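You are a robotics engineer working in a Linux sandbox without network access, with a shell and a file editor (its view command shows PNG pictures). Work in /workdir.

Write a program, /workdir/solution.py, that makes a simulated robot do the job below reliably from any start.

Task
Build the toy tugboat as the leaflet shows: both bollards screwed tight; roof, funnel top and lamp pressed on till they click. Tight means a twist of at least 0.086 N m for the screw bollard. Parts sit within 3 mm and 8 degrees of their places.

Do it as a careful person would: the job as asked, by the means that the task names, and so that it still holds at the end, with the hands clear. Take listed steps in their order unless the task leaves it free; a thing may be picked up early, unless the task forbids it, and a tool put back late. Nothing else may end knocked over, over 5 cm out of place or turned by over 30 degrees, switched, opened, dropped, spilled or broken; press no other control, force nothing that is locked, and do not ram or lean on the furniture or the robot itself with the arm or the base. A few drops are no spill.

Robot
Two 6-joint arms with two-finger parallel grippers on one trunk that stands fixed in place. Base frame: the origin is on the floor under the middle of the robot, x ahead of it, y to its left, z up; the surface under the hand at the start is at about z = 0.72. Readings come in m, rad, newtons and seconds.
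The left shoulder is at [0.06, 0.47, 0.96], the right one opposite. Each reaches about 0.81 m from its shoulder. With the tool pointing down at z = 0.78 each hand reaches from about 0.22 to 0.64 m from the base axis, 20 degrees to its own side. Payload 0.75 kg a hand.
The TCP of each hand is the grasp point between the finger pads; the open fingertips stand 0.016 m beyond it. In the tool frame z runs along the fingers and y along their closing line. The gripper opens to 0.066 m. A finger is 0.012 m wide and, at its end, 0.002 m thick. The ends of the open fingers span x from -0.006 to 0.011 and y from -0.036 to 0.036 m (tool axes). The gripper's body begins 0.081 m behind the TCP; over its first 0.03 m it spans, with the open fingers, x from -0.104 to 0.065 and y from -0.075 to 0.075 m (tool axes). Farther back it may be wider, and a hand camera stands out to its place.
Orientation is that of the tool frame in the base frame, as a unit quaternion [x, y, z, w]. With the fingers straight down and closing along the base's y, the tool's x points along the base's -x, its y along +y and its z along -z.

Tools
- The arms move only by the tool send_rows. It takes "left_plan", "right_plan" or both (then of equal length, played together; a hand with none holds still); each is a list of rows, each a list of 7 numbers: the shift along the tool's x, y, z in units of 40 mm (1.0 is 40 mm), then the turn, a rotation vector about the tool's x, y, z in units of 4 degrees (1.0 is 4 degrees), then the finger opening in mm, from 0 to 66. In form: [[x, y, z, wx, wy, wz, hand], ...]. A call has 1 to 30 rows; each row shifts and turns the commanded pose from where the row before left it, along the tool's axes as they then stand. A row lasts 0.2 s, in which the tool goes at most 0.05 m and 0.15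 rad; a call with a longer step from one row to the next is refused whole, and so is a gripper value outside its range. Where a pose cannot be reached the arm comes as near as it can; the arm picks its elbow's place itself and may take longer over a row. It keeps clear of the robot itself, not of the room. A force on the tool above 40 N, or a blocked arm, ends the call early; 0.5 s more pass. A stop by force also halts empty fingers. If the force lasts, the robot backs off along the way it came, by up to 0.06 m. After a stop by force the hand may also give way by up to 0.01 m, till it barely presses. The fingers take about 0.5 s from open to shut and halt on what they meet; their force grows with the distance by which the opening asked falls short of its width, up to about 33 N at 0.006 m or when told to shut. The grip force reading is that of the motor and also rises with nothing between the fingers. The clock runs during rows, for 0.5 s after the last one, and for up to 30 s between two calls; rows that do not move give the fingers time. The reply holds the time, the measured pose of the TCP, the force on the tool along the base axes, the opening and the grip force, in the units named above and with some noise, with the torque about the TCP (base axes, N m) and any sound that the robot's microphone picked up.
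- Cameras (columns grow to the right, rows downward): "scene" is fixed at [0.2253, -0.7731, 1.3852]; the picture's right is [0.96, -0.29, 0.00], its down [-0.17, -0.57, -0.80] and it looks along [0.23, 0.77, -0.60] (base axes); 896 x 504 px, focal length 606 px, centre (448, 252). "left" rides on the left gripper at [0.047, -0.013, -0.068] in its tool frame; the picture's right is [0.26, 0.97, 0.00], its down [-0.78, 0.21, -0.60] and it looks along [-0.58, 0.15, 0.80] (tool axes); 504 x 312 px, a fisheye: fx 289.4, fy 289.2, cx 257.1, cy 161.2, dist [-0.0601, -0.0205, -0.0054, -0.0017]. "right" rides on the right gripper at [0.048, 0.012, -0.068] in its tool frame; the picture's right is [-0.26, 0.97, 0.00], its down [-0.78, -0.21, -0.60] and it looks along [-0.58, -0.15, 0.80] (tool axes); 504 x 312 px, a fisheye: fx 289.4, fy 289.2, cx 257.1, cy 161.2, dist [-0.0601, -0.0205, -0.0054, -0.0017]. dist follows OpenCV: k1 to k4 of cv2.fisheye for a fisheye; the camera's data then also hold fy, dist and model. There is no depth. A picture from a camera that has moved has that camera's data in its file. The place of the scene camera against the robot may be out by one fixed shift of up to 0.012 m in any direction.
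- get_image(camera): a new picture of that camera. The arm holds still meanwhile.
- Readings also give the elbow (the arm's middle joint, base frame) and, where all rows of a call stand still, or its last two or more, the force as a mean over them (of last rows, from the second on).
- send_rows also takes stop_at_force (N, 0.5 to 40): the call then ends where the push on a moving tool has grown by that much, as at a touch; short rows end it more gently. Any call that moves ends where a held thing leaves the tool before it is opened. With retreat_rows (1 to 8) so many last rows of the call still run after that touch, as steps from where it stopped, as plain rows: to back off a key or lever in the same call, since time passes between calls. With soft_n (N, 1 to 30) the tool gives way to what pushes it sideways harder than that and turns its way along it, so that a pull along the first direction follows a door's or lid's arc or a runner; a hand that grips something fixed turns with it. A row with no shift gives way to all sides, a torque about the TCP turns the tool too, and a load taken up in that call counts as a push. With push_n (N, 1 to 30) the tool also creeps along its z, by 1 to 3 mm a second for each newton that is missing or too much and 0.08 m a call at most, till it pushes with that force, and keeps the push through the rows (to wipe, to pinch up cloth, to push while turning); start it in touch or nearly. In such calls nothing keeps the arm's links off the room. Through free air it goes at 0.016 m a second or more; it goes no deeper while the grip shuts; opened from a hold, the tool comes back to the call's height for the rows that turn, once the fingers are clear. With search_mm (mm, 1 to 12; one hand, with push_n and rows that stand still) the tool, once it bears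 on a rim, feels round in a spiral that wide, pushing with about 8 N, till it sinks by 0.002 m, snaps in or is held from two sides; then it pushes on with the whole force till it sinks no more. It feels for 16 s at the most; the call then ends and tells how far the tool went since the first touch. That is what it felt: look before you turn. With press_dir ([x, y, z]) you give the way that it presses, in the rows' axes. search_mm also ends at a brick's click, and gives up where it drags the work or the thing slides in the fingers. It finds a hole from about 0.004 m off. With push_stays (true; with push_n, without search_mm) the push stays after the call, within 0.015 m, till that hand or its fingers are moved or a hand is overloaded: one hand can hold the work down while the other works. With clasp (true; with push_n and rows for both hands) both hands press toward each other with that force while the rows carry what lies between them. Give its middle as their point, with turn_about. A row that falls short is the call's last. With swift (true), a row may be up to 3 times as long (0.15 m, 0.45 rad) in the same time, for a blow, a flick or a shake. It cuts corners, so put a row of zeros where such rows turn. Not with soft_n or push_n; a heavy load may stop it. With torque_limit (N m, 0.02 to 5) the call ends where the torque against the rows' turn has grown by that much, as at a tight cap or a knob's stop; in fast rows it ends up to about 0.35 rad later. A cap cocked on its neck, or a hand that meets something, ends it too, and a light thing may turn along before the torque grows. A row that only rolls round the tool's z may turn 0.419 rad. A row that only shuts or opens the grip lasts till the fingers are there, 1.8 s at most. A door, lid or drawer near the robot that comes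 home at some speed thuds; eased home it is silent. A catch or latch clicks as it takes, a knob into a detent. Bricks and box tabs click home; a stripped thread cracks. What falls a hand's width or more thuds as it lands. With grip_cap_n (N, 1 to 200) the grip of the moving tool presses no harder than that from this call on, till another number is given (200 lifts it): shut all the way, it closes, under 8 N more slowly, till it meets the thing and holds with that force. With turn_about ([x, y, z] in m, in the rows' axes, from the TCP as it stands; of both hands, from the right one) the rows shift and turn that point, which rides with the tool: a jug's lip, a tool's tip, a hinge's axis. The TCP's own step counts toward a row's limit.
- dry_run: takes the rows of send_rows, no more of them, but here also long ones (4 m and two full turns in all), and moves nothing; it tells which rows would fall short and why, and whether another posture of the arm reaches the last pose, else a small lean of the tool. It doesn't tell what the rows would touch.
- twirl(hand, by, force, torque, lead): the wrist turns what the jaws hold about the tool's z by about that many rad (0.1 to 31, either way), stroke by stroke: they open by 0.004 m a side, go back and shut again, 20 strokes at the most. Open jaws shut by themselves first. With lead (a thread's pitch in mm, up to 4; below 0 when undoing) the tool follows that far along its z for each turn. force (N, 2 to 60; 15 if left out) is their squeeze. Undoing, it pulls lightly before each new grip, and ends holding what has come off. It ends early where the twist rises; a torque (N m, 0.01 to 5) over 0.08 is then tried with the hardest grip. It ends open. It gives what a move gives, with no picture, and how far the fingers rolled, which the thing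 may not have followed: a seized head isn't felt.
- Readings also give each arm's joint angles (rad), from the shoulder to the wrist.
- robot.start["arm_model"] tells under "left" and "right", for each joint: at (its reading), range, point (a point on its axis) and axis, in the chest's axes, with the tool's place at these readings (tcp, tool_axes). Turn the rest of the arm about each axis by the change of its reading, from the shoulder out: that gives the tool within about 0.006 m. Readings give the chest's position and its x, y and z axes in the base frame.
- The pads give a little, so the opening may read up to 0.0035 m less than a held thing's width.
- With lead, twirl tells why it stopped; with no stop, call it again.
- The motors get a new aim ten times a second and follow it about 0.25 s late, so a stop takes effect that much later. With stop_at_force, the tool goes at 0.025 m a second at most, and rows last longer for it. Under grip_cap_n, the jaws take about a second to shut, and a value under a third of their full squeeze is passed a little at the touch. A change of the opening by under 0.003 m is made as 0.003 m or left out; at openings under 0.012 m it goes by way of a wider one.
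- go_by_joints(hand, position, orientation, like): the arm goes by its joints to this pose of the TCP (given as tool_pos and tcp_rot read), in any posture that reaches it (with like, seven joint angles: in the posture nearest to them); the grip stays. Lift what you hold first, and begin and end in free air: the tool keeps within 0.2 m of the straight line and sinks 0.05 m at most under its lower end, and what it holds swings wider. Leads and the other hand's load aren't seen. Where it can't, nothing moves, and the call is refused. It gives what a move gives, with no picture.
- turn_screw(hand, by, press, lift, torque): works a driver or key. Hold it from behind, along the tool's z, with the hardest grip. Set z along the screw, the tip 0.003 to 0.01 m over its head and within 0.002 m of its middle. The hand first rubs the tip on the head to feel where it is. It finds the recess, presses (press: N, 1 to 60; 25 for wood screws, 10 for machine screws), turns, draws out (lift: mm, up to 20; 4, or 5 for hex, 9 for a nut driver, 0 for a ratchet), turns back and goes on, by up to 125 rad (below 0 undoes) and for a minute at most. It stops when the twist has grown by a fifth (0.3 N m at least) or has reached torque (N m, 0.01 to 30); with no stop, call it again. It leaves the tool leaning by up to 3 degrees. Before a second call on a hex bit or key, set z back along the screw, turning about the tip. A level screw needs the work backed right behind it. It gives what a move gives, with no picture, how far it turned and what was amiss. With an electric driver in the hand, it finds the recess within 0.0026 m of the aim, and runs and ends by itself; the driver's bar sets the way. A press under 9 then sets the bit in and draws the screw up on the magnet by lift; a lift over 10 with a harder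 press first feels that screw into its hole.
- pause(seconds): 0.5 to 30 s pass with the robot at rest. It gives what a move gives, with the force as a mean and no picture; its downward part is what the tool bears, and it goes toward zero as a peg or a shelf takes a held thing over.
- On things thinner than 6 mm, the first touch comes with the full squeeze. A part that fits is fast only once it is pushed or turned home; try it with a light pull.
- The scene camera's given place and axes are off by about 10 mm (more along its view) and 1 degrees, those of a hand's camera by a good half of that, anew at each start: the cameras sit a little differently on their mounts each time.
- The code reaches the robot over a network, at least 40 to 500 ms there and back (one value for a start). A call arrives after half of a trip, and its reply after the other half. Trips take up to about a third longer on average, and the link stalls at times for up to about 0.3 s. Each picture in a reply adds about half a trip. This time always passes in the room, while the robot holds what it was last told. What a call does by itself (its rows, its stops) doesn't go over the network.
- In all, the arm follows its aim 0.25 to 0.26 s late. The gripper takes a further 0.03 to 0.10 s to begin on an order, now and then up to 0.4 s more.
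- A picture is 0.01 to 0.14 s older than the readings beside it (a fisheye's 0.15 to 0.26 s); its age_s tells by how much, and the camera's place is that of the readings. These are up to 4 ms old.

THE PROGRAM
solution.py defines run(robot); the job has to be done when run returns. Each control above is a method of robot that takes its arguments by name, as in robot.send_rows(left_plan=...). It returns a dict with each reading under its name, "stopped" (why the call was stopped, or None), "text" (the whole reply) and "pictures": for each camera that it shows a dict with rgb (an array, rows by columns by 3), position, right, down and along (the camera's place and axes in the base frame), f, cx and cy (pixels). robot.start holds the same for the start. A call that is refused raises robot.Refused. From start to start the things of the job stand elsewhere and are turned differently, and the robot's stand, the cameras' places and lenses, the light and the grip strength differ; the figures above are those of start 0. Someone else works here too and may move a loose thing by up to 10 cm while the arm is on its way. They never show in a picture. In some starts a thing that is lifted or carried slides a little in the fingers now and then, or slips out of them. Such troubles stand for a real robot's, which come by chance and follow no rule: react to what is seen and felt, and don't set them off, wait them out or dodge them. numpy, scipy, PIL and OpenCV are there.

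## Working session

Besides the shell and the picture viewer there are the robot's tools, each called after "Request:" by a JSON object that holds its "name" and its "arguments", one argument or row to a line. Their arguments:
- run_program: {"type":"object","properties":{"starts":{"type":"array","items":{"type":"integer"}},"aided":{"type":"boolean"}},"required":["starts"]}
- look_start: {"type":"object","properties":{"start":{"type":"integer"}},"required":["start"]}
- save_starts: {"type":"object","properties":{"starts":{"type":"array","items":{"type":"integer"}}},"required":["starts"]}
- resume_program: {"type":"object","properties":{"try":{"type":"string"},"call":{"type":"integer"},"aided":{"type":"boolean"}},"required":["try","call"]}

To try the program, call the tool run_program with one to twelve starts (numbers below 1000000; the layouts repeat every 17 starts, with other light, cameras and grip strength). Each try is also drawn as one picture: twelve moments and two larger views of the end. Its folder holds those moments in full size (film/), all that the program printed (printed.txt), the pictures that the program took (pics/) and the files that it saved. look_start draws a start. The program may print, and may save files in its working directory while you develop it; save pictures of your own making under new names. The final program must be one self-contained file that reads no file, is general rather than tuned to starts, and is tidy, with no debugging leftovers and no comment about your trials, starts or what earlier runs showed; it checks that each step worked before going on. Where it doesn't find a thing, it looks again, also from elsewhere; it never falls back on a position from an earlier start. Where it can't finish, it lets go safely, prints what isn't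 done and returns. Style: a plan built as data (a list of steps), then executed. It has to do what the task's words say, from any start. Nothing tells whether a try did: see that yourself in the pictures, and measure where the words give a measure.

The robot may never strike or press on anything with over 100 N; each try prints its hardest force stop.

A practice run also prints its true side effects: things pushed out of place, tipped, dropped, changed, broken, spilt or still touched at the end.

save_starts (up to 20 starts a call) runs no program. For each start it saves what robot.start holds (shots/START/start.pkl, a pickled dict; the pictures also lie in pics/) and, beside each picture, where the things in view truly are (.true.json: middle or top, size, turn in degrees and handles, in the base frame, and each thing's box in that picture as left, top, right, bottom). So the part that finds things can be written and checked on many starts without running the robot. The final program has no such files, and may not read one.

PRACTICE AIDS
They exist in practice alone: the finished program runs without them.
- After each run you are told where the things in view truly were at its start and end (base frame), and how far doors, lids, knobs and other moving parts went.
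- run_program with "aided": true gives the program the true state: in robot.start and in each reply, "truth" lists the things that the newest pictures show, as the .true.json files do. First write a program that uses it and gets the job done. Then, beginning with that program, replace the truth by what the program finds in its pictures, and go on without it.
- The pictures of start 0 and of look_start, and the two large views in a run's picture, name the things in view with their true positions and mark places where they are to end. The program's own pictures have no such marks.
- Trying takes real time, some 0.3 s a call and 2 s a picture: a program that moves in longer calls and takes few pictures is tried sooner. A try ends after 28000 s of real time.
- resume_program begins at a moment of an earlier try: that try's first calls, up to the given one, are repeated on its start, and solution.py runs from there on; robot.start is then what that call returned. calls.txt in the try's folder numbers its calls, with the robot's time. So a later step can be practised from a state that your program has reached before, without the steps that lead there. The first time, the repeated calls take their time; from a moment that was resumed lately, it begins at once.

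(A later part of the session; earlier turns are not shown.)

```bash
cd /workdir; cat src/bench.py
```

```text
from scene import *
# ---------------------------------------------------------------- what stands on the table

ROUGH = np.array([30 * MM, 30 * MM, 10 * MM, 0.04, 0.04, 0.3])
NEARBY = FLAT * (0.2, 0.2, 1, 1, 1, 0.3)
DRIFT = np.array([1.2 * MM] * 3 + [0.006] * 3)
OVERVIEWS = ((0.29, -5, 66), (0.33, 5, 30), (0.33, 5, 10), (0.38, 14, 66))
SURVEY = ((-0.1, 0.05), (0.07, 0.07), (0.04, 0.25), (-0.15, 0.25))
BOARD_IN_HULL = frame((-0.018, -0.06, 0))
UNKNOWN = Part(Kind("unknown", Shape().box((0, 800), (-600, 600), (0, 90), "table")), frame((0.1, 0, BOARD_TOP)))
PLAIN, SURE, FAIR, LIKELY = 1.0, 0.9, 0.78, 0.68
NOTHING, END_FOR_END, OBLONG = np.zeros((0, 3)), frame(rot=rot_z(np.pi)), (DECK_PLATE, CABIN_BOX)


def overlap(one, other):
    """Whether the middle of either part lies within the other, and the one does not just lie on a part of the boat."""
    if other.fitted and one.middle[2] > height_map([other], one.middle[:2], (1, 1), MM, 0)[0, 0] + MM:
        return False
    inside = [carry(inverse(a.pose), b.middle) for a, b in ((one, other), (other, one))]
    return any(((point > part.shape.low - 2 * MM) & (point < part.shape.high + 2 * MM)).all()
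               for point, part in zip(inside, (one, other)) if part.shape.radius < 0.1)


def play(part):
    """How far a part may stand from where it is thought to be."""
    turn = 0.35 * MM / part.shape.radius
    if part.kind in (HULL, BOARD):
        return np.array([0.15 * MM] * 3 + [turn / 2] * 3)
    return np.array([0.5 * MM, 0.5 * MM, 0.3 * MM, turn, turn, turn]) * (1 if part.fitted else (1, 1, 0.7, 0.3, 0.3, 1))


def turn_about(shots, parts, part):
    """Take a part to lie end for end if it then suits the pictures plainly better; tells whether it does."""
    others = [other for other in parts if other is not part]
    kept, turned = (Part(part.kind, pose) for pose in (part.pose, part.pose @ END_FOR_END))
    worths = [merit(shots, others, trial, NEARBY, (14, 8, 5, 3, 2))[0] for trial in (kept, turned)]
    note('  about?', part.kind.name, worths)  #DEV
    if worths[1] > worths[0] + 0.1:
        part.pose = turned.pose
    return part.pose is turned.pose


def suspects(layers, shots, known, kind, rest, count, usual):
    """Places where parts of this kind may lie in this way, flat as usual or leaning on something, each with its merit."""
    on_end, found = abs(kind.rests[rest][2, 2]) > 0.9, []
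    turns = (0, np.pi) if kind.repeats == 1 or not on_end else (0, QUARTER) if kind.repeats == 2 else (0,)
    for score, pose in layers.guesses(kind, rest, count + 6):
        if score < 0.1 or len(found) > count and sum(worth > SURE for worth, _ in found) >= count:
            break
        parts = [Part(kind, spun(pose, turn, carry(pose, kind.shape.middle))) for turn in turns]
        trials = [(merit(nearest(shots, part.middle, 5), known, part, NEARBY)[0], part) for part in parts]
        worth, part = max(trials, key=lambda trial: trial[0])
        if 0.3 < worth < 1.05 and not usual:
            leaning = Part(kind, part.pose)
            better = merit(nearest(shots, part.middle, 5), known, leaning, LEANING, (12, 8, 6, 5, 3, 2))[0] - 0.15
            worth, part = (better, leaning) if better > worth else (worth, part)
        found.append((worth, part))
    return found


def leaners(layers, shots, known, kind):
    """Places where a part of this kind may lie propped on something, each with its merit."""
    found, big = [], kind is DECK_PLATE
    for score, pose in sorted(propped(shots, known, layers, kind), key=lambda flock: -flock[0])[:4]:
        for way in (pose, pose @ END_FOR_END)[:(score > 10) * (2 if kind in OBLONG else 1)]:
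            part = Part(kind, way)
            worth, count = merit(shots, known, part, LEANING * np.repeat([1 + 2 * big, 1], 3), (26, 20) * big + (14, 10, 6, 3, 2))
            found.append((worth - 0.15 - 0.2 * (count < 70), part))
    return found


class Bench:
    """All that is known of the things on the table, and the moves that serve to look at them."""

    def __init__(self, link):
        self.arms, self.parts, self.missing = link.arms, [], list(KIT)
        self.hull, self.board, self.leads, self.ghosts, self.blocked = None, None, [], [], []

    def loose(self, kind):
        return [part for part in self.parts if part.kind is kind and not part.fitted]

    def leaflet_foot(self, along):
        """How far ahead the leaflet may begin at some places along the table: behind the hull, and behind any part that lies there."""
        x, y = self.hull.pose[:2, 3] + (0.14, 0.05) if self.hull else (0.6, 0)
        foot = np.where(np.abs(along - y) < 0.3, x, 1.0)
        for part in self.parts:
            if not part.fitted and part.middle[0] > x - 0.025:
                foot = np.maximum(foot, (part.middle[0] + part.shape.radius + 0.015) * (np.abs(along - part.middle[1]) < 0.08))
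        return foot

    def ground(self, *without, wary=False, coming=()):
        """The free space; a wary one also keeps above anything that has not been found."""
        return Ground([part for part in self.parts if part not in without] + [UNKNOWN] * wary + list(coming), self.leaflet_foot)

    def travel(self, arm, joints, ground, load=NOTHING):
        """Take an arm, with the points of its load, to some joint angles; the other one makes way first."""
        other = self.arms[arm is self.arms[0]]
        if np.abs(other.joints - other.rest).max() > 0.1:
            self.park(other)
        self.go(arm, joints, ground, load)

    def climb(self, arm):
        """Raise an empty hand over all that may stand on the table unseen."""
        short = BOARD_TOP + UNKNOWN.shape.high[2] + 0.015 - carry(arm.pose, hand_points(arm, arm.opening))[:, 2].min()
        if short > 0.01:
            self.go(arm, raised(arm, arm.joints, arm.pose[2, 3] + short), self.ground())

    def park(self, arm):
        if self.missing:
            self.climb(arm)
        self.go(arm, arm.rest, self.ground(wary=bool(self.missing)))

    def go(self, arm, joints, ground, load=NOTHING):
        """Take an arm to some joint angles; fingers that are to open wider do so only at the end."""
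        arm.trim, grip = np.eye(4), arm.grip
        points = np.concatenate([hand_points(arm, arm.opening if len(load) else min(grip, arm.opening)), load])
        if np.abs(joints - arm.joints).max() > 2e-3:
            path = low_route(arm, ground, joints, points) if len(load) else None
            if path is None:
                stops = route(arm, ground, joints, points)
                path = np.concatenate([arm.path_to(a, b) for a, b in zip(stops, stops[1:])])
            else: note('  low route', len(path), np.array([arm.pose_at(q)[2, 3] - BOARD_TOP for q in path[::2]]) / MM)  #DEV
            arm.get_in_step()
            arm.grip = grip if grip < arm.opening + 3 * MM else arm.opening
            arm.follow(path, settle=2)
        arm.set_grip(grip)

    def look(self, arm, *doubtful, spread=DRIFT, host=None):
        """Take a picture, and correct the arm's reading by the parts in it that are not in doubt.

        The places of the boat and of the `host` are corrected too, and a loose part that is plainly not there counts as lost."""
        shot, poses = Shot(arm, arm.photograph()), {part: part.pose for part in self.parts}
        boat = [part for part in self.parts if part.fitted and part is not self.board]
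        plays = {part: play(part) for part in self.parts if part not in doubtful}
        shares, motion = register(shot, self.parts, plays, boat, spread, (8, 4, 2))
        shot.shares = {part: share for part, (share, count) in shares.items() if count >= 40}
        shot.moved = step_of(inverse(motion @ poses[host]) @ host.pose) if host else None  #DEV
        for part, pose in poses.items():
            part.pose = part.pose if part is host else motion @ pose if part in boat else pose
        shot.moved = shot.moved, 'boat', step_of(inverse(self.board.pose @ inverse(BOARD_IN_HULL)) @ self.hull.pose)[[0, 1, 5]] / (MM, MM, np.pi / 180)  #DEV
        arm.trim = shot.camera @ inverse(arm.mount) @ inverse(arm.pose) @ arm.trim
        shot.quality = np.median(list(shot.shares.values()) or [0])  #DEV
        if np.median(list(shot.shares.values()) or [0]) > 0.45:
            for part, share in shot.shares.items():
                if share < 0.2 and not part.fitted and agreement([shot], around(self.parts, part), part) < 0.12:
                    note('  audit', part.kind.name, share, shot)  #DEV
                    self.lose(part)
        return shot

    def visit(self, arm, target, distances):
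        """Bring the camera before a spot from several sides in turn."""
        ground, eyes = self.ground(wary=True), []
        self.climb(arm)
        for distance in distances:
            for further in (0.0, 0.04, 0.08, 0.13):
                joints = viewpoint(arm, ground, target, distance + further, eyes)
                if joints is not None:
                    arm.grip = WIDE_OPEN
                    self.travel(arm, joints, ground)
                    eyes.append((arm.pose @ arm.mount)[:3, 3])
                    yield
                    break

    def overview(self, arm, aside=0.0):
        shots = []
        for x, tilt, opening in OVERVIEWS:
            pose = frame((x, (aside - 0.03) * arm.mirror, 1.04), tool_turn(0, np.radians(tilt)))
            if not shots or np.abs(arm.joints_at(pose) - arm.joints).max() > 0.05:
                self.travel(arm, arm.joints_at(pose), self.ground(wary=True))
            arm.set_grip(opening * MM)
            shots.append(Shot(arm, arm.photograph()))
        return shots

    def find_big(self, kind, shots, layers):
        """Find the hull or the deck in pictures that do not yet agree with each other."""
        pose, trials = layers.guesses(kind, 0, 1)[0][1], []
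        for turn in (0, np.pi):
            parts = [Part(kind, spun(pose, turn, pose[:3, 3])) for _ in shots]
            scores = [np.prod(fit([shot], [part], [part], ROUGH, (20, 14, 10, 6, 3, 2))) for shot, part in zip(shots, parts)]
            trials.append((sum(scores), parts[np.argmax(scores)].pose))
        pose = max(trials, key=lambda trial: trial[0])[1]
        return Part(kind, frame((*pose[:2, 3], BOARD_TOP), rot_z(heading(pose))))

    def get_bearings(self, arm):
        """Calibrate an arm on the hull and the deck, from another place if they do not show well."""
        for aside in (0.0, -0.08, 0.06):
            arm.base, arm.zero = arm.shoulder.copy(), np.zeros(6)
            shots, parts = self.overview(arm, aside), self.parts
            if find_mount(arm, shots) < 0.5:
                continue
            if not parts:
                layers = Layers(shots, [], (0.1, -0.4), (0.75, 0.4), 4 * MM, BOARD_TOP)
                parts = [self.find_big(kind, shots, layers) for kind in (HULL, DECK_PLATE)]
            for shot in shots:
                align(shot, parts)
            if np.median(calibrate(shots, parts, [] if self.parts else parts, (20, 14, 10, 7, 5, 3))) > 0.4:
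                self.parts, self.hull, self.hull.fitted = parts, parts[0], True
                return shots
        raise Setback("the hull and the deck do not show")

    def survey(self):
        """Look the whole table over with both hands, calibrating them on the way, and find the parts."""
        self.parts, self.missing, self.hull, everything = [], list(KIT), None, []
        for arm in self.arms:
            shots = self.get_bearings(arm)
            for count, (ahead, aside) in enumerate(SURVEY):
                for _ in self.visit(arm, self.hull.pose[:3, 3] + (ahead, 0.015 - aside * arm.mirror, 0.01), (0.28, 0.22)):
                    shots.append(Shot(arm, arm.photograph()))
                    if count < 2:
                        align(shots[-1], self.parts)
                        calibrate(shots, self.parts, [], (10, 5))
            everything += shots
            for part in self.parts:
                turn_about(nearest(everything, part.middle, 6), self.parts, part)
        calibrate(everything, self.parts, self.parts, (8, 5, 3))
        self.board = Part(BOARD, self.hull.pose @ BOARD_IN_HULL)
        self.board.fitted = True
        self.parts.append(self.board)
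        middle = self.hull.pose[:2, 3]
        for usual in (True, False):
            doubtful = self.search(everything, middle - (0.3, 0.42), middle + (0.2, 0.45), SURE, usual)
        calibrate(everything, self.parts, self.parts, (5, 3, 2))
        self.check(doubtful)
        self.seek(everywhere=True)

    def search(self, shots, low, high, least, usual=False, fallen=False):
        """Find missing parts in pictures of a patch of the table; gives the doubtful finds.

        They lie as they usually do, or flat in any way; if they have `fallen`, they may also lie propped on something."""
        if not self.missing or not shots:
            return []
        layers, doubtful = Layers(shots, self.parts, low, high, 2 * MM), []
        found = [suspect for kind in dict.fromkeys(self.missing) for rest in range(len(kind.rests))
                 if kind is not DECK_PLATE and (not usual or rest == (kind is LAMP))
                 for suspect in suspects(layers, shots, self.parts, kind, rest, self.missing.count(kind), usual)]
        for kind in dict.fromkeys(self.missing if fallen else ()):
            if all(worth < PLAIN for worth, part in found if part.kind is kind):
                found += leaners(layers, shots, self.parts, kind)
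        found = [(worth, part) for worth, part in found if worth > PLAIN or not self.haunts(part)]
        for worth, part in sorted(found, key=lambda suspect: -suspect[0]):
            if worth > LIKELY - 0.15 and part.kind in self.missing and not any(overlap(part, other) for other in self.parts + doubtful):
                if worth > least:
                    part.merit = worth  #DEV
                    note('  found', part.kind.name, worth, part.middle / MM, np.degrees(lean(part.pose)))  #DEV
                    self.add(part)
                else:
                    note('  doubtful', part.kind.name, worth, part.middle / MM, np.degrees(lean(part.pose)))  #DEV
                    doubtful.append(part)
        return doubtful

    def search_round(self, spot, reach, distances, least):
        arms = self.arms[::1 if spot[1] < 0 else -1]
        for arm in arms:
            shots = [self.look(arm) for _ in self.visit(arm, spot, distances)]
            note('  seek', spot / MM, [kind.name for kind in self.missing], *shots)  #DEV
            if len(shots) > 1:
                return self.search(shots, spot[:2] - reach, spot[:2] + reach, least, fallen=True)
        return []

    def check(self, doubtful):
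        """Take a close look at the likeliest of some doubtful finds."""
        for part in doubtful[:3]:
            if part.kind in self.missing:
                self.search_round(part.middle, part.shape.radius + 0.04, (0.2, 0.18, 0.18), FAIR)

    def seek(self, everywhere=False):
        """Look for the missing parts where they were last seen, and then, if asked, all over the table."""
        spots = [self.hull.pose[:3, 3] + (x, y, 0.01) for y in (0.1, -0.08, 0.29, -0.27) for x in (-0.13, 0.07)] * everywhere
        while self.missing and (self.leads or spots):
            self.check(self.search_round((self.leads or spots).pop(0), 0.15, (0.28, 0.24, 0.22), SURE))
        self.leads = []
        for ghost in self.ghosts[::-1] * everywhere:
            if ghost.kind in self.missing:
                self.add(ghost)

    def haunts(self, part):
        """Whether a part lies where an earlier find could not be gripped, which may have been a picture on the leaflet."""
        return any(ghost.kind is part.kind and overlap(part, ghost) for ghost in self.ghosts)

    def add(self, part):
        self.missing.remove(part.kind)
        self.parts.append(part)

    def lose(self, part, spot=None):
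        """Forget where a part is, and note where to look for it first."""
        if part in self.parts:
            self.parts.remove(part)
            self.missing.append(part.kind)
            self.leads.append(np.append((part.middle if spot is None else spot)[:2], BOARD_TOP + 0.015))
```

```bash
cd /workdir; sed -n 1,250p src/work.py
```

```text
from steps import *
# ---------------------------------------------------------------- picking and placing

STANDING = np.array([2 * MM, 0.4 * MM, 0.2 * MM, 0.012, 0.006, 0.012])
STEADY = np.array([0.3 * MM, 0.3 * MM, 0.4 * MM, 0.012, 0.008, 0.012])
SLIPPING = np.array([1 * MM, 0.3 * MM, 3 * MM, 0.012, 0.06, 0.012])
SLIPS = ((0, 0, 0), (0, 4, 0), (0, -4, 0), (3, 0, 0), (-3, 0, 0), (0, 0, 0.15), (0, 0, -0.15))
SEATED = np.array([1.5 * MM] * 3 + [0.03, 0.03, 0.05])
ON_STUD = np.array([0.7 * MM, 0.7 * MM, 4 * MM, 0.01, 0.01, 0.01])
STIFF, TIGHT = 0.13, 0.18
THREAD, SCREW_GRIP, SCREW_GAP = 1.25 * MM / (2 * np.pi), 20, 5 * MM
KNOB_LOW, KNOB_HIGH = -5.5 * MM, 4.5 * MM
PRESSES = (8, 13, 18, 24, 30, 37, 45, 53)
OFFERS = level([(0, 0), (0, 0), (1.4, 0), (-1.4, 0)], 0) * MM
GROPING = level([(-0.5, 0), (-2, 0), (1, 0), (-3.3, 0), (-1, 1), (-1, -1), (2.4, 0), (-4.5, 0), (-2.5, 1), (-2.5, -1), (0.5, 1), (0.5, -1)], 0) * MM
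CENTRE, HOVER, MISSED = np.zeros((1, 3)), 22 * MM, 6 * MM


class Hand:
    """The arm at work, the part that it holds, and the pose that it is steering for."""

    def __init__(self, bench):
        self.bench, self.arm, self.part = bench, None, None
        self.hold, self.width, self.share, self.balks = np.eye(4), 0.0, 0.0, 0
        self.goal, self.marks, self.owed = np.eye(4), CENTRE, 0.0

    @property
    def load(self):
        return carry(self.hold, self.part.shape.skin(5 * MM)) if self.part else NOTHING

    @property
    def points(self):
        return np.concatenate([hand_points(self.arm, self.width if self.part else self.arm.grip), self.load])

    @property
    def aside(self):
        return self.arm.offset(self.goal, self.marks)[0]

    @property
    def height(self):
        return self.arm.offset(self.goal, self.marks)[1]

    @property
    def emptied(self):
        return self.part is not None and self.arm.opening < self.width - 4 * MM

    def find_in_hand(self, shot, spread, starts):
        """The best fit of the held part from some starts, each a shift across the fingers, a shift down and a pitch."""
        tool, part = self.arm.pose, self.part
        pad = frame(carry(tool, PAD), tool_turn(np.arctan2(-tool[0, 1], tool[1, 1]), 0))
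        company, found = around(self.bench.parts, part), []
        for across, down, pitch in starts:
            start = pad @ frame((across * MM, 0, down * MM), rot_y(pitch)) @ inverse(pad) @ tool @ self.hold
            for part.pose in swivelled([shot], part, start):
                share = fit([shot], company, [part], spread, (8, 5, 3, 2) if len(starts) > 1 else (3, 2), pad, True)[0]
                moved = step_of(inverse(pad) @ part.pose @ inverse(tool @ self.hold) @ pad)
                found.append((share - 0.01 * np.linalg.norm(moved / (MM, MM, MM, 0.05, 0.05, 0.05)), inverse(tool) @ part.pose))
                found[-1] += (moved,)  #DEV
        note('    in hand', len(starts), *max(found, key=lambda trial: trial[0])[::2])  #DEV
        return max(found, key=lambda trial: trial[0])[:2]

    def look(self, *doubtful, **options):
        """Take a picture; a part in the hand is found anew in it, and counts as having slid only if that plainly shows."""
        arm, part = self.arm, self.part
        if not part:
            return self.bench.look(arm, *doubtful, **options)
        if self.emptied:
            raise Setback(f"the {part.kind.name} has slipped out")
        part.pose = arm.pose @ self.hold
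        shot = self.bench.look(arm, part, *doubtful, **options)
        if not self.share:
            self.share, self.hold = self.find_in_hand(shot, STANDING, [(across, 0, 0) for across in (0, -2.5, 2.5)])
        else:
            share, hold = self.find_in_hand(shot, STEADY, [(0, 0, 0)])
            if share < 0.7:
                better, slid = self.find_in_hand(shot, SLIPPING, SLIPS)
                before, after = (shot.picture.project(carry(inverse(arm.mount) @ each, part.shape.vertices)) for each in (hold, slid))
                note('    slid?', better - share, np.linalg.norm(after - before, axis=1).mean())  #DEV
                plain = share < max(self.share - 0.12, 0.4) and np.linalg.norm(after - before, axis=1).mean() > 4
                if better > share + (0.05 if plain else 0.22):
                    hold = slid
            self.hold = hold
        part.pose = arm.pose @ self.hold
        note('  look', shot.quality, 'trim', step_of(inverse(arm.pose) @ arm.trim @ arm.pose), 'host', shot.moved, shot)  #DEV
        return shot

    def confirm(self, part, spread=NEARBY * (0.5, 0.5, 1, 1, 1, 0.3)):
        """See that a part is where it is thought to be, and correct its place."""
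        before = part.pose  #DEV
        shot = self.look(part)
        if part.kind is DECK_PLATE and turn_about([shot], self.bench.parts, part):
            raise Setback("the deck lies the other way round")
        worth, count = merit([shot], self.bench.parts, part, spread, (12, 8, 5, 3, 2))
        note('  look', shot.quality, 'trim', step_of(inverse(self.arm.pose) @ self.arm.trim @ self.arm.pose), 'part', (worth, count), step_of(inverse(before) @ part.pose), shot.moved, shot)  #DEV
        if worth < LIKELY and count > 25:
            self.bench.lose(part)
            raise Setback(f"the {part.kind.name} is not where it was")

    def face(self, part, *eyes):
        """Bring a camera before a part, from another side than some eyes; tells whether one can get there."""
        ground = self.bench.ground()
        for arm in (self.arm, *self.bench.arms):
            joints = arm and viewpoint(arm, ground, part.middle, max(0.16, 1.5 * part.shape.radius), eyes, 0.85)
            if joints is not None:
                self.arm, arm.grip = arm, WIDE_OPEN
                self.bench.travel(arm, joints, ground)
                return True
        return False

    def sits(self, part, place, short, above=0.0):
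        """Find a part that is in its place, `short` of it or where it was left; tells whether it sits, or is up to `above` higher."""
        bench, left, shots = self.bench, [part.pose] + [part.pose @ END_FOR_END] * (part.kind in OBLONG), [self.look(part)]
        for slack in (1.0, 1.4):
            seat, trials = place(), []
            for part.pose in (*swivelled(shots, part, seat), lifted(seat, short), *left):
                trials.append((merit(shots, bench.parts, part, SEATED)[0], part.pose))
            worth, part.pose = max(trials, key=lambda trial: trial[0])
            aside, height, turn = part.misfit(seat)
            note('  sits?', np.array([t[0] for t in trials]) * 100, aside / MM, height / MM, np.degrees(turn), shots[-1].moved, shots[-1])  #DEV
            if worth * slack > 0.8 and max(aside, height - above, -height) < 1.8 * MM * slack and turn < 0.07 * slack:
                return True
            if slack == 1 and self.face(part, shots[0].camera[:3, 3]):
                shots.append(self.look(part))
        if worth < LIKELY:
            bench.lose(part)
        return False

    def clearance(self, goal, ground, least):
        """How far above a pose the hand and its load are clear of everything, as far as the arm reaches."""
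        heights = np.arange(least, 0.12, 0.005)
        poses = np.array([lifted(goal, height) for height in heights])
        count = max(int(np.cumprod(self.arm.reaches(poses)).sum()), 1)
        return heights[ground.room(poses[:count], self.points).argmax()]

    def vantage(self, goal, ground, height):
        """A pose above the goal, drawn back so that the camera sees where the fingers are going."""
        above, tilt = lifted(goal, height), np.pi - lean(goal)
        backward = unit(-goal[:3, 2] * (1, 1, 0)) * min(height * np.tan(max(tilt - 0.25, 0)), 0.04) * (goal[2, 0] < 0)
        for share in (1, 0.5):
            poses = np.array([shifted(above, backward * share * k) for k in (0, 0.5, 1)])
            room = ground.room(poses, self.points)
            if self.arm.reaches(poses).all() and room.min() == room[0]:
                return poses[-1]
        return above

    def opening_for(self, pose, width, ground):
        """The opening that leaves the fingers about as much room on their outer sides as toward a part between them."""
        openings = np.minimum(width + 2 * np.array([2.5, 4, 6, 8]) * MM, WIDE_OPEN)
        rooms = [ground.room(pose[None], paired(FINGER_POINTS, opening))[0] for opening in openings]
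        return openings[np.minimum((openings - width) / 2, np.array([0, 1, 2, 3, 5, 8, 8])[rooms] * MM).argmax()]

    def approach(self, goal, least):
        """Go to where the camera sees a goal from above; gives the height over the goal."""
        ground = self.bench.ground(self.part)
        height = self.clearance(goal, ground, least)
        joints = self.arm.joints_at(self.vantage(goal, ground, height))
        if not np.isfinite(joints).all():
            raise Setback(f"the {self.arm.side} arm is too short")
        self.bench.travel(self.arm, joints, ground, self.load)
        return height

    def come_down(self, goal, marks, start, end):
        """Go over the goal at one height and straight down to another."""
        self.goal, self.marks, self.owed = goal, marks, 0.0
        self.arm.follow(self.arm.lines(lifted(goal, start), lifted(goal, end)), settle=3 if self.part else 1)

    def steer(self, drop=0.0, circle=0.0, calm=False):
        """Steer for the goal, and keep count of how far the arm has fallen short on its way down: that is how hard it pushes."""
        before = self.height
        if calm:
            self.arm.sink(self.marks.mean(0), drop)
        else:
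            self.arm.steer(self.goal, self.marks, drop, circle)
        sunk = max(before - self.height, 0)
        self.owed = max(drop - sunk + self.owed * (sunk < max(0.6 * drop, 1.5 * MM)), 0)
        note('    steer', drop / MM, circle / MM, (carry(self.arm.pose, self.marks) - carry(self.goal, self.marks)).mean(0) / MM, self.aside / MM, 'owed', self.owed / MM, 'F', self.arm.force)  #DEV

    def centre(self, within, times=3):
        for _ in range(times):
            if self.aside > within:
                self.steer()

    def lower(self, height, give=5 * MM, stride=10 * MM, guided=-1.0, calm=False):
        """Go down till the marks are at a height over their places, or till the arm is held up by `give`.

        Below the height `guided` the seat leads the part, and the goal gives way to it."""
        before = self.height
        for _ in range(40):
            gap, sunk, before = self.height - height, before - self.height, self.height
            if gap < 0.7 * MM or self.owed > give + (sunk > 2 * MM) * (stride - give - 1.5 * MM):
                break
            self.steer(np.clip(gap - self.owed, 1.5 * MM, stride - self.owed), calm=calm)
            if self.height < guided:
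                self.goal = shifted(self.goal, (carry(self.arm.pose, self.marks) - carry(self.goal, self.marks)).mean(0) * (0.3, 0.3, 0))

    def rise(self, least=25 * MM):
        """Go straight up till all is clear, and back to where the place just left shows."""
        arm, start, ground = self.arm, self.arm.pose, self.bench.ground(self.part)
        height = self.clearance(start, ground, least)
        try:
            path = arm.lines(lifted(start, height), self.vantage(start, ground, height), pace=0.7)
        except Setback:
            path = arm.path_to(arm.joints, raised(arm, arm.joints, start[2, 3] + height), 0.5)
        arm.follow(path, free=False, settle=0 if self.part else 2)

    def close_on(self, move):
        """Bring the fingers down beside a part and shut them on it; by a lying pennant they go right down to its flag."""
        arm, part = move.arm, move.part
        self.arm, arm.grip = arm, self.opening_for(part.pose @ move.tool, move.width, self.bench.ground(part))
        height = self.approach(part.pose @ move.tool, PICK_RISE)
        self.confirm(part)
        goal = part.pose @ move.tool
        arm.shunned.append(goal)
        self.come_down(goal, PAD + np.outer((-0.5, 0.5), (0, move.width, 0)), height, min(part.top - carry(goal, PAD)[2] + 8 * MM, height - 10 * MM))
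        self.centre(max((arm.grip - move.width) / 4, 1.5 * MM))
        self.lower(-MM if part.kind is PENNANT and not part.upright else MM)
        self.centre(1.5 * MM, 1)
        if self.height > 3 * MM:
            raise Setback(f"the fingers did not get down beside the {part.kind.name}")
        arm.set_grip(0, grip_cap_n=200)
        note('  gripped', arm.opening / MM, move.width / MM, self.aside / MM, self.height / MM)  #DEV
        if arm.opening < 2 * MM and part.kind is CABIN_BOX:
            part.pose = part.pose @ END_FOR_END  # its white post hardly shows on a white table, and may be at the other end
        elif arm.opening < 2 * MM:
            self.bench.lose(part)
        if not -5 * MM < arm.opening - move.width < 2 * MM:
            raise Setback(f"the fingers did not close on the {part.kind.name}")

    def take(self, move):
        """Grip a part, see how it sits in the fingers, and lift it."""
        self.close_on(move)
        miss = step_of(frame(-PAD) @ inverse(self.arm.pose) @ self.goal @ frame(PAD)) * (1, 0, 1, 0, 1, 0)
        self.part, self.width, self.share, self.balks = move.part, self.arm.opening + MM, 0.0, 0
        self.hold = frame(PAD) @ nudge(miss) @ frame(-PAD) @ inverse(move.tool)
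        self.look(spread=DRIFT / 2)
        self.rise(PICK_RISE)
        self.arm.shunned.pop()

    def turn_back(self, part, seat):
        """Turn a part that has swivelled in its seat toward its proper heading, without lifting it."""
        move, share = plan_turn(self.bench, part, seat)
        self.close_on(move)
        arm, angle, axis = self.arm, wrap(heading(seat) - heading(part.pose)) * share, part.pose[:3, 3]
        note('  turn back', np.degrees(angle), share, move.toll)  #DEV
        self.goal, part.pose = spun(arm.pose, angle, axis), spun(part.pose, angle, axis)
        arm.follow(arm.lines(spun(arm.pose, angle / 2, axis), self.goal), free=False, settle=2)
        arm.ease_off()
        arm.set_grip(self.opening_for(arm.pose, move.width, self.bench.ground(part)))
        self.rise()
        arm.shunned.pop()
```

```bash
cd /workdir; sed -n 250,480p src/work.py
```

```text
        arm.shunned.pop()

    @property
    def grips(self):
        return Grips(self.part.kind, (inverse(self.hold), self.width, 0.0))

    def bring(self, place, depth, marks, host=None):
        """Hold the part just over its place; gives a function that takes aim anew from a fresh picture."""
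        station = Station([self.arm], self.grips, place(), depth + HOVER, RELEASE_GAP).among(self.bench.ground(self.part))
        if not np.isfinite(station.least.min()):
            self.arm.shunned.extend(station.tools)
            raise Setback(f"the {self.part.kind.name} cannot be placed as it is held")
        twin = station.best_twin(0, 0)

        def take_aim(spread=DRIFT / 2):
            self.look(spread=spread, host=host)
            self.goal, self.marks = place() @ twin @ inverse(self.hold), carry(self.hold @ inverse(twin), marks)

        height = self.approach(place() @ twin @ inverse(self.hold), depth + HOVER)
        take_aim(DRIFT)
        self.come_down(self.goal, self.marks, height, depth + 9 * MM)
        take_aim()
        return take_aim

    def insert(self, step, take_aim):
        """Lower the part into its seat, feeling round for the way in wherever it is held up; tells whether it went in."""
        if step.wobbly:
            self.centre(0.5 * MM, 5)
            self.lower(step.rests, 4 * MM, 6 * MM, calm=True)
        else:
            self.centre(1.2 * MM)
            self.lower(step.depth + 3 * MM)
            self.centre(1.0 * MM, 1)
        for count in range(3 if step.wobbly else 7):
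            if count:
                if count % 3 == 0:
                    take_aim()
                self.steer(max(4.5 * MM - self.owed, MM * (self.owed < 7 * MM)), min(2 + count, 7) * MM)
            self.lower(step.rests - 3 * MM, 3 * MM, 5 * MM, step.depth - 3 * MM)
            if self.height < step.rests - 2 * MM:
                self.lower(step.rests - MISSED - 1.5 * MM, 3 * MM, 5 * MM)
            if self.height < step.rests + (min(2.5 * MM, (step.depth - step.rests) / 2) if count else 0.7 * MM):
                return self.aside < 6 * MM
        return False

    def press(self):
        """Push the part down ever harder, till it clicks or something gives way."""
        arm, clicks, start = self.arm, self.arm.link.clicks, self.arm.pose
        for force in PRESSES:
            try:
                arm.push(start, self.marks.mean(0), force)
            except Setback:
                if arm.link.clicks == clicks:
                    raise
            note('  press', force, self.height / MM, self.aside / MM, arm.force, str({k: v for k, v in arm.link.reply.items() if not k.startswith(('left', 'right', 'chest', 'pictures', 'text', 'truth', 'clock', 'stopped'))}))  #DEV
            if arm.link.clicks > clicks or self.height < -6 * MM:
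                break

    def left_behind(self, seat):
        """Whether the fingers have slid down a part that has stayed in its seat."""
        arm, part = self.arm, self.part
        arm.ease_off()
        shot, shares = self.bench.look(arm, part), []
        for part.pose in (arm.pose @ self.hold, seat):
            shares.append(fit([shot], around(self.bench.parts, part), [part], SEATED, (6, 4, 2), held=True)[0])
        note('  left behind?', shares, self.height / MM, arm.opening / MM, shot)  #DEV
        return self.emptied or self.height > -4 * MM or shares[1] > shares[0]

    def put(self, step, place, host):
        """Put the held part in its place and, if that is asked, press it on; tells whether all went well.

        A part that is held up on its way in, or goes right past its seat, is lifted and offered again a little to one side."""
        arm, clicks, take_aim = self.arm, self.arm.link.clicks, self.bring(place, step.depth, step.marks, host)
        balked = []
        for count, offer in enumerate(GROPING if step.wobbly else OFFERS):
            if count:
                arm.ease_off()
                self.come_down(self.goal, self.marks, step.depth + 8 * MM, step.depth + 8 * MM)
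                take_aim()
            self.goal = shifted(self.goal, rot_z(heading(self.goal)) @ offer)
            went_in = self.insert(step, take_aim)
            note('  put', went_in, self.height / MM, self.aside / MM)  #DEV
            if self.height < step.rests - MISSED and arm.link.clicks == clicks:
                continue
            low = min(step.rests + 3.2 * MM, np.median(balked) - 3.5 * MM if balked and step.wobbly else 1)
            if step.fasten != "press":
                if went_in or self.height < step.depth - 4 * MM and self.aside < 4 * MM:
                    return went_in
            elif arm.link.clicks > clicks or self.height < low and self.aside < 4 * MM:
                if arm.link.clicks == clicks:
                    self.press()
                if arm.link.clicks > clicks or self.left_behind(place()):
                    return arm.link.clicks > clicks
                break
            balked.append(self.height)
        arm.shunned.append(self.goal)
        raise Setback(f"the {self.part.kind.name} did not go in")

    def let_go(self):
        arm, part = self.arm, self.part
        arm.ease_off()
        part.pose, self.part = arm.pose @ self.hold, None
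        arm.set_grip(self.opening_for(arm.pose, self.width, self.bench.ground(part)))
        note('  opened', arm.opening / MM, arm.grip / MM, (arm.pose @ self.hold - part.pose)[:3, 3] / MM)  #DEV
        self.rise()

    def set_down(self, pose):
        part = self.part
        self.bring(lambda: pose, 0.0, CENTRE)
        self.lower(-3 * MM, 2.5 * MM, 5 * MM)
        if self.height > 4.5 * MM:
            self.bench.blocked.append(pose[:3, 3])
            raise Setback(f"something is in the way of the {part.kind.name}")
        self.let_go()
        resting = self.goal @ self.hold
        part.pose = shifted(resting, (part.middle - carry(resting, part.shape.middle)) * (1, 1, 0))
        self.confirm(part)

    def put_away(self):
        """Put the held part on a free spot of the board, upright if the grip allows it; if that keeps failing, right where it is."""
        part, here, self.balks = self.part, self.arm.pose[:3, 3], self.balks + 1
        for rests in (part.kind.rests[:1], part.kind.rests[1:]) * (self.balks < 4):
            spot = best_spot(self.bench, self.bench.ground(part), self.grips, [self.arm], rests,
                             lambda spot: spot.least.min() + 10 * np.linalg.norm(spot.pose[:3, 3] - here))
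            if spot is not None:
                return self.set_down(spot.pose)
        self.goal, self.marks, self.owed = lifted(self.arm.pose, -0.3), PAD[None], 0.0
        self.lower(0.0, 3 * MM, 8 * MM)
        self.let_go()
        self.bench.lose(part)

    def recover(self):
        """After a setback: get clear of the work, with an empty hand."""
        arm = self.arm
        if arm is None:
            return
        arm.ease_off()
        if self.emptied:
            self.bench.lose(self.part, carry(arm.pose, PAD))
            self.part = None
        if not self.part and arm.grip == 0:
            arm.set_grip(arm.opening + 6 * MM)
        if self.bench.ground(self.part).room(arm.pose[None], self.points)[0] < AMPLE:
            self.rise()
        if self.part:
            self.put_away()

    def push(self, part, stroke):
        """Move a part along the board with a fingertip, without bearing down on it, and find it again."""
        arm, before, count = stroke.arm, part.middle, int(np.linalg.norm(stroke.shift) / (8 * MM)) + 1
        self.arm, arm.grip = arm, stroke.opening
        height = self.approach(stroke.tool, PICK_RISE)
        self.confirm(part)
        arm.shunned.append(stroke.tool)
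        self.come_down(shifted(stroke.tool, part.middle - before), stroke.tip[None], height, stroke.depth + 8 * MM)
        self.centre(1.2 * MM)
        self.lower(0.0)
        if self.height > 3 * MM:
            raise Setback(f"the finger did not get down to the {part.kind.name}")
        for ahead in [stroke.shift / count] * count + [0]:
            self.goal = shifted(self.goal, ahead)
            self.steer(min(self.height, 5 * MM - self.owed))
        note('  pushed', self.height / MM, self.aside / MM, arm.force)  #DEV
        self.bench.lose(part, part.middle + stroke.shift)
        self.rise(PICK_RISE)
        self.bench.seek()
        if all(np.linalg.norm(other.middle - part.middle) > 5 * MM for other in self.bench.loose(part.kind)):
            arm.shunned.pop()

    def wring(self, poses, width, squeeze, stiff):
        """Grip a knob and turn it through some poses; gives the pose that was reached and the twist that was felt.

        A stiff knob is turned in short legs, as the twist comes and goes while the pads slide over its corners.
        The twist counts only while the fingers are at the knob's height, where they rub on nothing else."""
        arm, twist, self.goal, self.owed = self.arm, 0.0, poses[0], 0.0
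        first = self.height  #DEV
        if self.height < -3.5 * MM:
            arm.follow(arm.lines(lifted(self.goal, 3 * MM)), free=False, settle=1)
        self.lower(1.5 * MM)
        self.centre(2 * MM, 2)
        second = self.height  #DEV
        arm.set_grip(0, grip_cap_n=squeeze)
        if abs(arm.opening - width) > 2.5 * MM:
            raise Setback("the fingers did not close on the bollard")
        third = self.height  #DEV
        path = lifted(poses[1:], min(self.height, 0))
        for leg in np.split(path[:7], range(3, len(path[:7]))) if stiff else [path]:
            if twist > TIGHT or not KNOB_LOW < self.height < KNOB_HIGH:
                break
            stopped = arm.turn(leg, **{} if stiff else {"torque_limit": STIFF})
            twist = max(twist, (TIGHT if stopped else arm.twist) * (self.height > KNOB_LOW - MM))
            note('      stroke leg', len(leg), stopped, arm.twist, self.height / MM, arm.opening / MM, str(arm.link.reply.get('heard')))  #DEV
        note('    stroke', 'TEST' * bool(stiff), twist, 'H', np.array([first, second, third, self.height]) / MM)  #DEV
        return np.linalg.norm(poses[:, :3, :3] - arm.pose[:3, :3], axis=(1, 2)).argmin(), twist

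    def screw(self, part, seat):
        """Turn a bollard down its stud stroke by stroke till the twist rises, and then on till it reads TIGHT."""
        pinch = part.kind.pinches[0]
        opening = pinch.width + 2 * SCREW_GAP
        arm, swing = plan_swing(self.bench.arms, self.bench.ground(part), carry(seat, pinch.point), opening)
        self.arm, arm.grip = arm, opening
        arm.shunned.append(swing[0])
        height = self.approach(swing[0], PICK_RISE)
        self.confirm(part, ON_STUD)
        to_go, stiff, squeeze = max(part.pose[2, 3] - seat[2, 3], 0) / THREAD, False, SCREW_GRIP
        note('  screw', arm.side, len(swing), np.degrees(np.arccos(-swing[0][2, 2])), step_of(inverse(seat) @ part.pose), 'to go', to_go)  #DEV
        swing[:, :2, 3] += part.pose[:2, 3] - seat[:2, 3]
        self.come_down(swing[0], PAD[None], height, to_go * THREAD + 15 * MM)
        self.centre(1.5 * MM)
        for _ in range(int((to_go + 5 * np.pi) / (len(swing) - 1) / SWING_STEP) + 18):
            poses = lifted(swing, max(to_go - 1, 0) * THREAD)
            at, twist = self.wring(poses, pinch.width, squeeze, stiff)
            to_go -= at * SWING_STEP
            note('      stroke: to go', to_go)  #DEV
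            arm.ease_off()
            arm.set_grip(opening)
            arm.get_in_step()
            part.pose = lifted(seat, max(to_go, 0) * THREAD)
            if stiff and twist > TIGHT:
                arm.shunned.pop()
                return self.rise()
            if stiff and twist > STIFF:
                squeeze = min(squeeze + 3, SCREW_GRIP + 9)
            stiff = twist > STIFF
            arm.follow(arm.joints_at(poses[list(range(at, -1, -1)) + [0]]), free=False)
        raise Setback("the bollard did not come tight")
```

```bash
cd /workdir; cat src/job.py src/steps.py
```

```text
from work import *
# ---------------------------------------------------------------- the job

TRIES = 7


class Job:
    """Works through the plan, and keeps count of the parts that are fitted."""

    def __init__(self, robot):
        self.link = Link(robot)
        self.bench = Bench(self.link)
        self.hand, self.fitted, self.caught, self.astray = Hand(self.bench), {}, set(), []

    @property
    def undone(self):
        return [step for step in STEPS if self.fitted.get(step.name) not in self.bench.parts]

    def seat(self, step):
        return self.fitted[step.host].pose @ step.offset

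    def persist(self, name, action, *arguments):
        """Do something, and after a setback get clear and take it up anew."""
        for count in range(TRIES):
            try:
                if count:
                    self.hand.recover()
                return action(*arguments)
            except Setback as trouble:
                note('!! setback', name, str(trouble))  #DEV
                print(f"{name}: {trouble}")
        raise Setback(f"{name} keeps going wrong")

    def survey(self):
        self.bench.survey()
        self.fitted["hull"] = self.bench.hull

    def shift(self, part, move, coming=()):
        """Make a planned move, but push a part that is too hemmed in for it; tells whether the part is now in the hand."""
        bench, hand, stroke = self.bench, self.hand, None
        if pick_toll(bench, part, bench.ground(part)) > CRAMPED:
            stroke = plan_push(bench, part, push_ends(bench, part, coming))
        if not (stroke or coming or np.isfinite(move.toll)) and bench.haunts(part):
            stroke = plan_push(bench, part, stirs(bench, part))
        if stroke:
            note(part.kind.name, 'push', stroke.arm.side, np.degrees(np.pi - lean(stroke.tool)), stroke.tip / MM, stroke.shift / MM, 'toll', stroke.toll, 'at', (carry(stroke.tool, stroke.tip) - part.middle) / MM)  #DEV
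            hand.push(part, stroke)
        elif np.isfinite(move.toll):
            note(part.kind.name, move.arm.side, 'tilt', np.degrees(np.arctan2(-(part.pose @ move.tool)[2, 0], -(part.pose @ move.tool)[2, 2])), 'toll', move.toll, 'relay' * (move.relay is not None))  #DEV
            hand.take(move)
            if move.relay is not None:
                hand.set_down(move.relay)
        elif not coming:
            bench.lose(part)
            bench.ghosts.append(part)
            raise Setback(f"there is no way to grip the {part.kind.name}")
        return hand.part is part

    def clear_the_way(self):
        """Move the parts that would be hard to reach by the time they are needed."""
        bench, built = self.bench, {"hull": self.bench.hull}
        for index, step in enumerate(STEPS):
            seat, coming = built[step.host].pose @ step.offset, list(built.values())
            used = [part for part in bench.parts if not part.fitted and all(part.kind is not later.kind for later in STEPS[index:])]
            for _ in range(9):
                bench.seek()
                tolls = {part: pick_toll(bench, part, bench.ground(part, *used, coming=coming)) for part in bench.loose(step.kind)}
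                for part in [part for part, toll in tolls.items() if toll > 6][:2]:
                    if tolls[part] > min(pick_toll(bench, part, bench.ground(part)) + 4, CRAMPED):
                        self.shift(part, plan_move(bench, part, seat, step.depth + HOVER + 4 * MM, coming), coming)
                        break
                else:
                    break
            built[step.name] = Part(step.kind, seat)

    def fetch(self, step):
        """Get a part for a step into the hand, in a grip that suits its seat."""
        bench = self.bench
        for _ in range(8):
            bench.seek(everywhere=not bench.loose(step.kind))
            moves = [plan_move(bench, part, self.seat(step), step.depth + HOVER + 4 * MM) for part in bench.loose(step.kind)]
            if not moves:
                raise Setback(f"no {step.kind.name} is to be seen")
            move = min(moves, key=lambda move: move.toll)
            if self.shift(move.part, move):
                return move.part
        raise Setback(f"the {step.kind.name} cannot be gripped the right way")

    def sits(self, part, step, fastened=False):
        """Look whether a part is in its seat, and turn it back if it has only swivelled.

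        One that has yet to be screwed down may be on its way there."""
        above = step.rests * (step.fasten == "screw" and not fastened)
        for turns_left in range(4, -1, -1):
            if self.hand.sits(part, lambda: self.seat(step), above or min(step.depth, 5 * MM), above):
                return True
            seat = self.seat(step)
            in_seat = part in self.bench.parts and np.linalg.norm((part.pose - seat)[:3, 3]) < 3 * MM
            if not (turns_left and part.kind.swivels and in_seat and part.misfit(seat)[2] > 0.06):
                return False
            self.hand.turn_back(part, seat)

    def in_place(self, step):
        """The part that an earlier attempt has left in the seat or let fall into it, if there is one.

        One that has clicked or caught its thread is not pulled at again, as the boat would come with it."""
        bench, seat = self.bench, self.seat(step)
        if step.kind in bench.missing and any(np.linalg.norm((lead - seat[:3, 3])[:2]) < 0.04 for lead in bench.leads):
            bench.add(Part(step.kind, seat))
        for part in bench.loose(step.kind):
            if min(part.misfit(seat)[0], np.hypot(*(part.pose - seat)[:2, 3])) < 4 * MM:
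                self.hand.face(part)
                if self.sits(part, step) and step.fasten != "press" or step in self.caught and part in bench.parts:
                    return part
        self.caught.discard(step)

    def carry_out(self, step):
        note('STEP', step.name)  #DEV
        hand, part = self.hand, self.in_place(step)
        if not part:
            part = self.fetch(step)
            went_in = hand.put(step, lambda: self.seat(step), self.fitted[step.host])
            if step.fasten == "press" and went_in:
                self.caught.add(step)
            hand.let_go()
            if not self.sits(part, step):
                raise Setback(f"the {step.kind.name} does not sit in its place")
            if step.fasten == "press" and not went_in:
                raise Setback(f"the {step.kind.name} did not click")
        if step.fasten == "screw":
            self.caught.add(step)
            hand.screw(part, self.seat(step))
            if not self.sits(part, step, True):
                raise Setback("the bollard is not right down")
        part.pose, part.fitted, self.fitted[step.name] = self.seat(step), True, part

    def inspect(self):
        """Look the boat over from both sides; a part that has left its place counts as lost."""
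        bench, hand, shots = self.bench, self.hand, []
        for hand.arm in bench.arms:
            ground, eyes = bench.ground(), []
            for _ in range(2):
                joints = viewpoint(hand.arm, ground, bench.hull.pose[:3, 3] + (0, 0.02, 0.09), 0.25, eyes, 0.8)
                if joints is not None:
                    bench.travel(hand.arm, joints, ground)
                    shots.append(hand.look())
                    eyes.append(shots[-1].camera[:3, 3])
        note('inspect', *shots)  #DEV
        self.astray = []
        for step in STEPS:
            part = self.fitted[step.name]
            seat = part.pose
            worth, count = merit(shots, bench.parts, part, SEATED)
            note('  ', step.name, worth, count, np.array(part.misfit(seat)) / (MM, MM, np.pi / 180))  #DEV
            if count > 40 and (worth < LIKELY or (np.array(part.misfit(seat)) > (3 * MM, 3 * MM, 0.09)).any()):
                hand.face(part)
                if not self.sits(part, step, True):
                    self.astray.append(step)
            part.pose = self.seat(step)

    def build(self):
        self.persist("survey", self.survey)
        self.persist("clearing the way", self.clear_the_way)
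        for _ in range(2):
            for step in self.undone:
                self.persist(step.name, self.carry_out, step)
            self.persist("inspection", self.inspect)
            if not self.undone:
                break

    def wind_up(self):
        self.hand.recover()
        for arm in self.bench.arms:
            self.bench.park(arm)


def run(robot):
    job = Job(robot)
    for action in (job.build, lambda: job.persist("winding up", job.wind_up)):
        try:
            action()
        except Setback as trouble:
            print(f"Giving up: {trouble}.")
    faults = [step.name for step in STEPS if step in job.undone + job.astray]
    print(f"Not done: {', '.join(faults)}." if faults else "The tugboat is built.")
from plan import *
# ---------------------------------------------------------------- the plan

class Step:
    """A part to be fitted: on which part and where, how deep it goes in, and which of its points have to meet."""

    def __init__(self, name, kind, host, at, depth, fasten=None, marks=((0, 0, 0),), yaw=0.0, rests=0.0, wobbly=False):
        self.name, self.kind, self.host, self.fasten, self.rests, self.wobbly = name, kind, host, fasten, rests * MM, wobbly
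        self.offset, self.depth, self.marks = frame(np.array(at) * MM, rot_z(yaw)), depth * MM, np.array(marks) * MM


def corners(length, width):
    return level(oblong(length, width), 0)


STEPS = [
    Step("aft ballast weight", WEIGHT, "hull", (POCKETS[0], 0, FLOOR), 4.4, marks=corners(14, 14)),
    Step("fore ballast weight", WEIGHT, "hull", (POCKETS[1], 0, FLOOR), 4.4, marks=corners(14, 14)),
    Step("deck", DECK_PLATE, "hull", (-0.75, 0, RIM + 0.3), 20.2, marks=[(x, 0, 0) for x in HOLES]),
    Step("aft bollard", BOLLARD, "hull", (STUDS[0], 0, 49.7), 14.2, "screw", rests=7.2),
    Step("fore bollard", BOLLARD, "hull", (STUDS[1], 0, 49.7), 14.2, "screw", rests=7.2),
    Step("port barrel", BARREL, "deck", (*CUP, DECK), 6.4),
    Step("starboard barrel", BARREL, "deck", (CUP[0], -CUP[1], DECK), 6.4),
    Step("port life ring", LIFE_RING, "deck", (*PEG, DECK), 11.1),
    Step("starboard life ring", LIFE_RING, "deck", (PEG[0], -PEG[1], DECK), 11.1),
    Step("cabin", CABIN_BOX, "deck", (0.15, 0, DECK), 12.6, marks=corners(45, 23)),
    Step("lower red funnel ring", RED_RING, "cabin", (POST, 0, 36.3), 50.5),
    Step("white funnel ring", WHITE_RING, "cabin", (POST, 0, 50.3), 36.5),
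    Step("upper red funnel ring", RED_RING, "cabin", (POST, 0, 64.3), 22.5),
    Step("funnel top", FUNNEL_TOP, "cabin", (POST, 0, 78.5), 8.3, "press", rests=1.5),
    Step("wheelhouse", WHEELHOUSE, "cabin", (26.95, 0, 36.3), 6.2, marks=corners(16, 19)),
    Step("roof", ROOF_PLATE, "wheelhouse", (0, 0, 31.6), 3.8, "press", corners(18, 21), rests=1.4),
    Step("mast", MAST, "roof", (0, 0, 11.1), 11.2),
    Step("pennant", PENNANT, "mast", (0, 0, 26), 40.7, yaw=np.pi),
    Step("lamp", LAMP, "mast", (0, 0, 58.2), 8.5, "press", rests=1.7, wobbly=True),
    Step("paddle wheel", WHEEL, "hull", FORK, 27.0, marks=[(0, y, 0) for y in (-27, 27)]),
]
```

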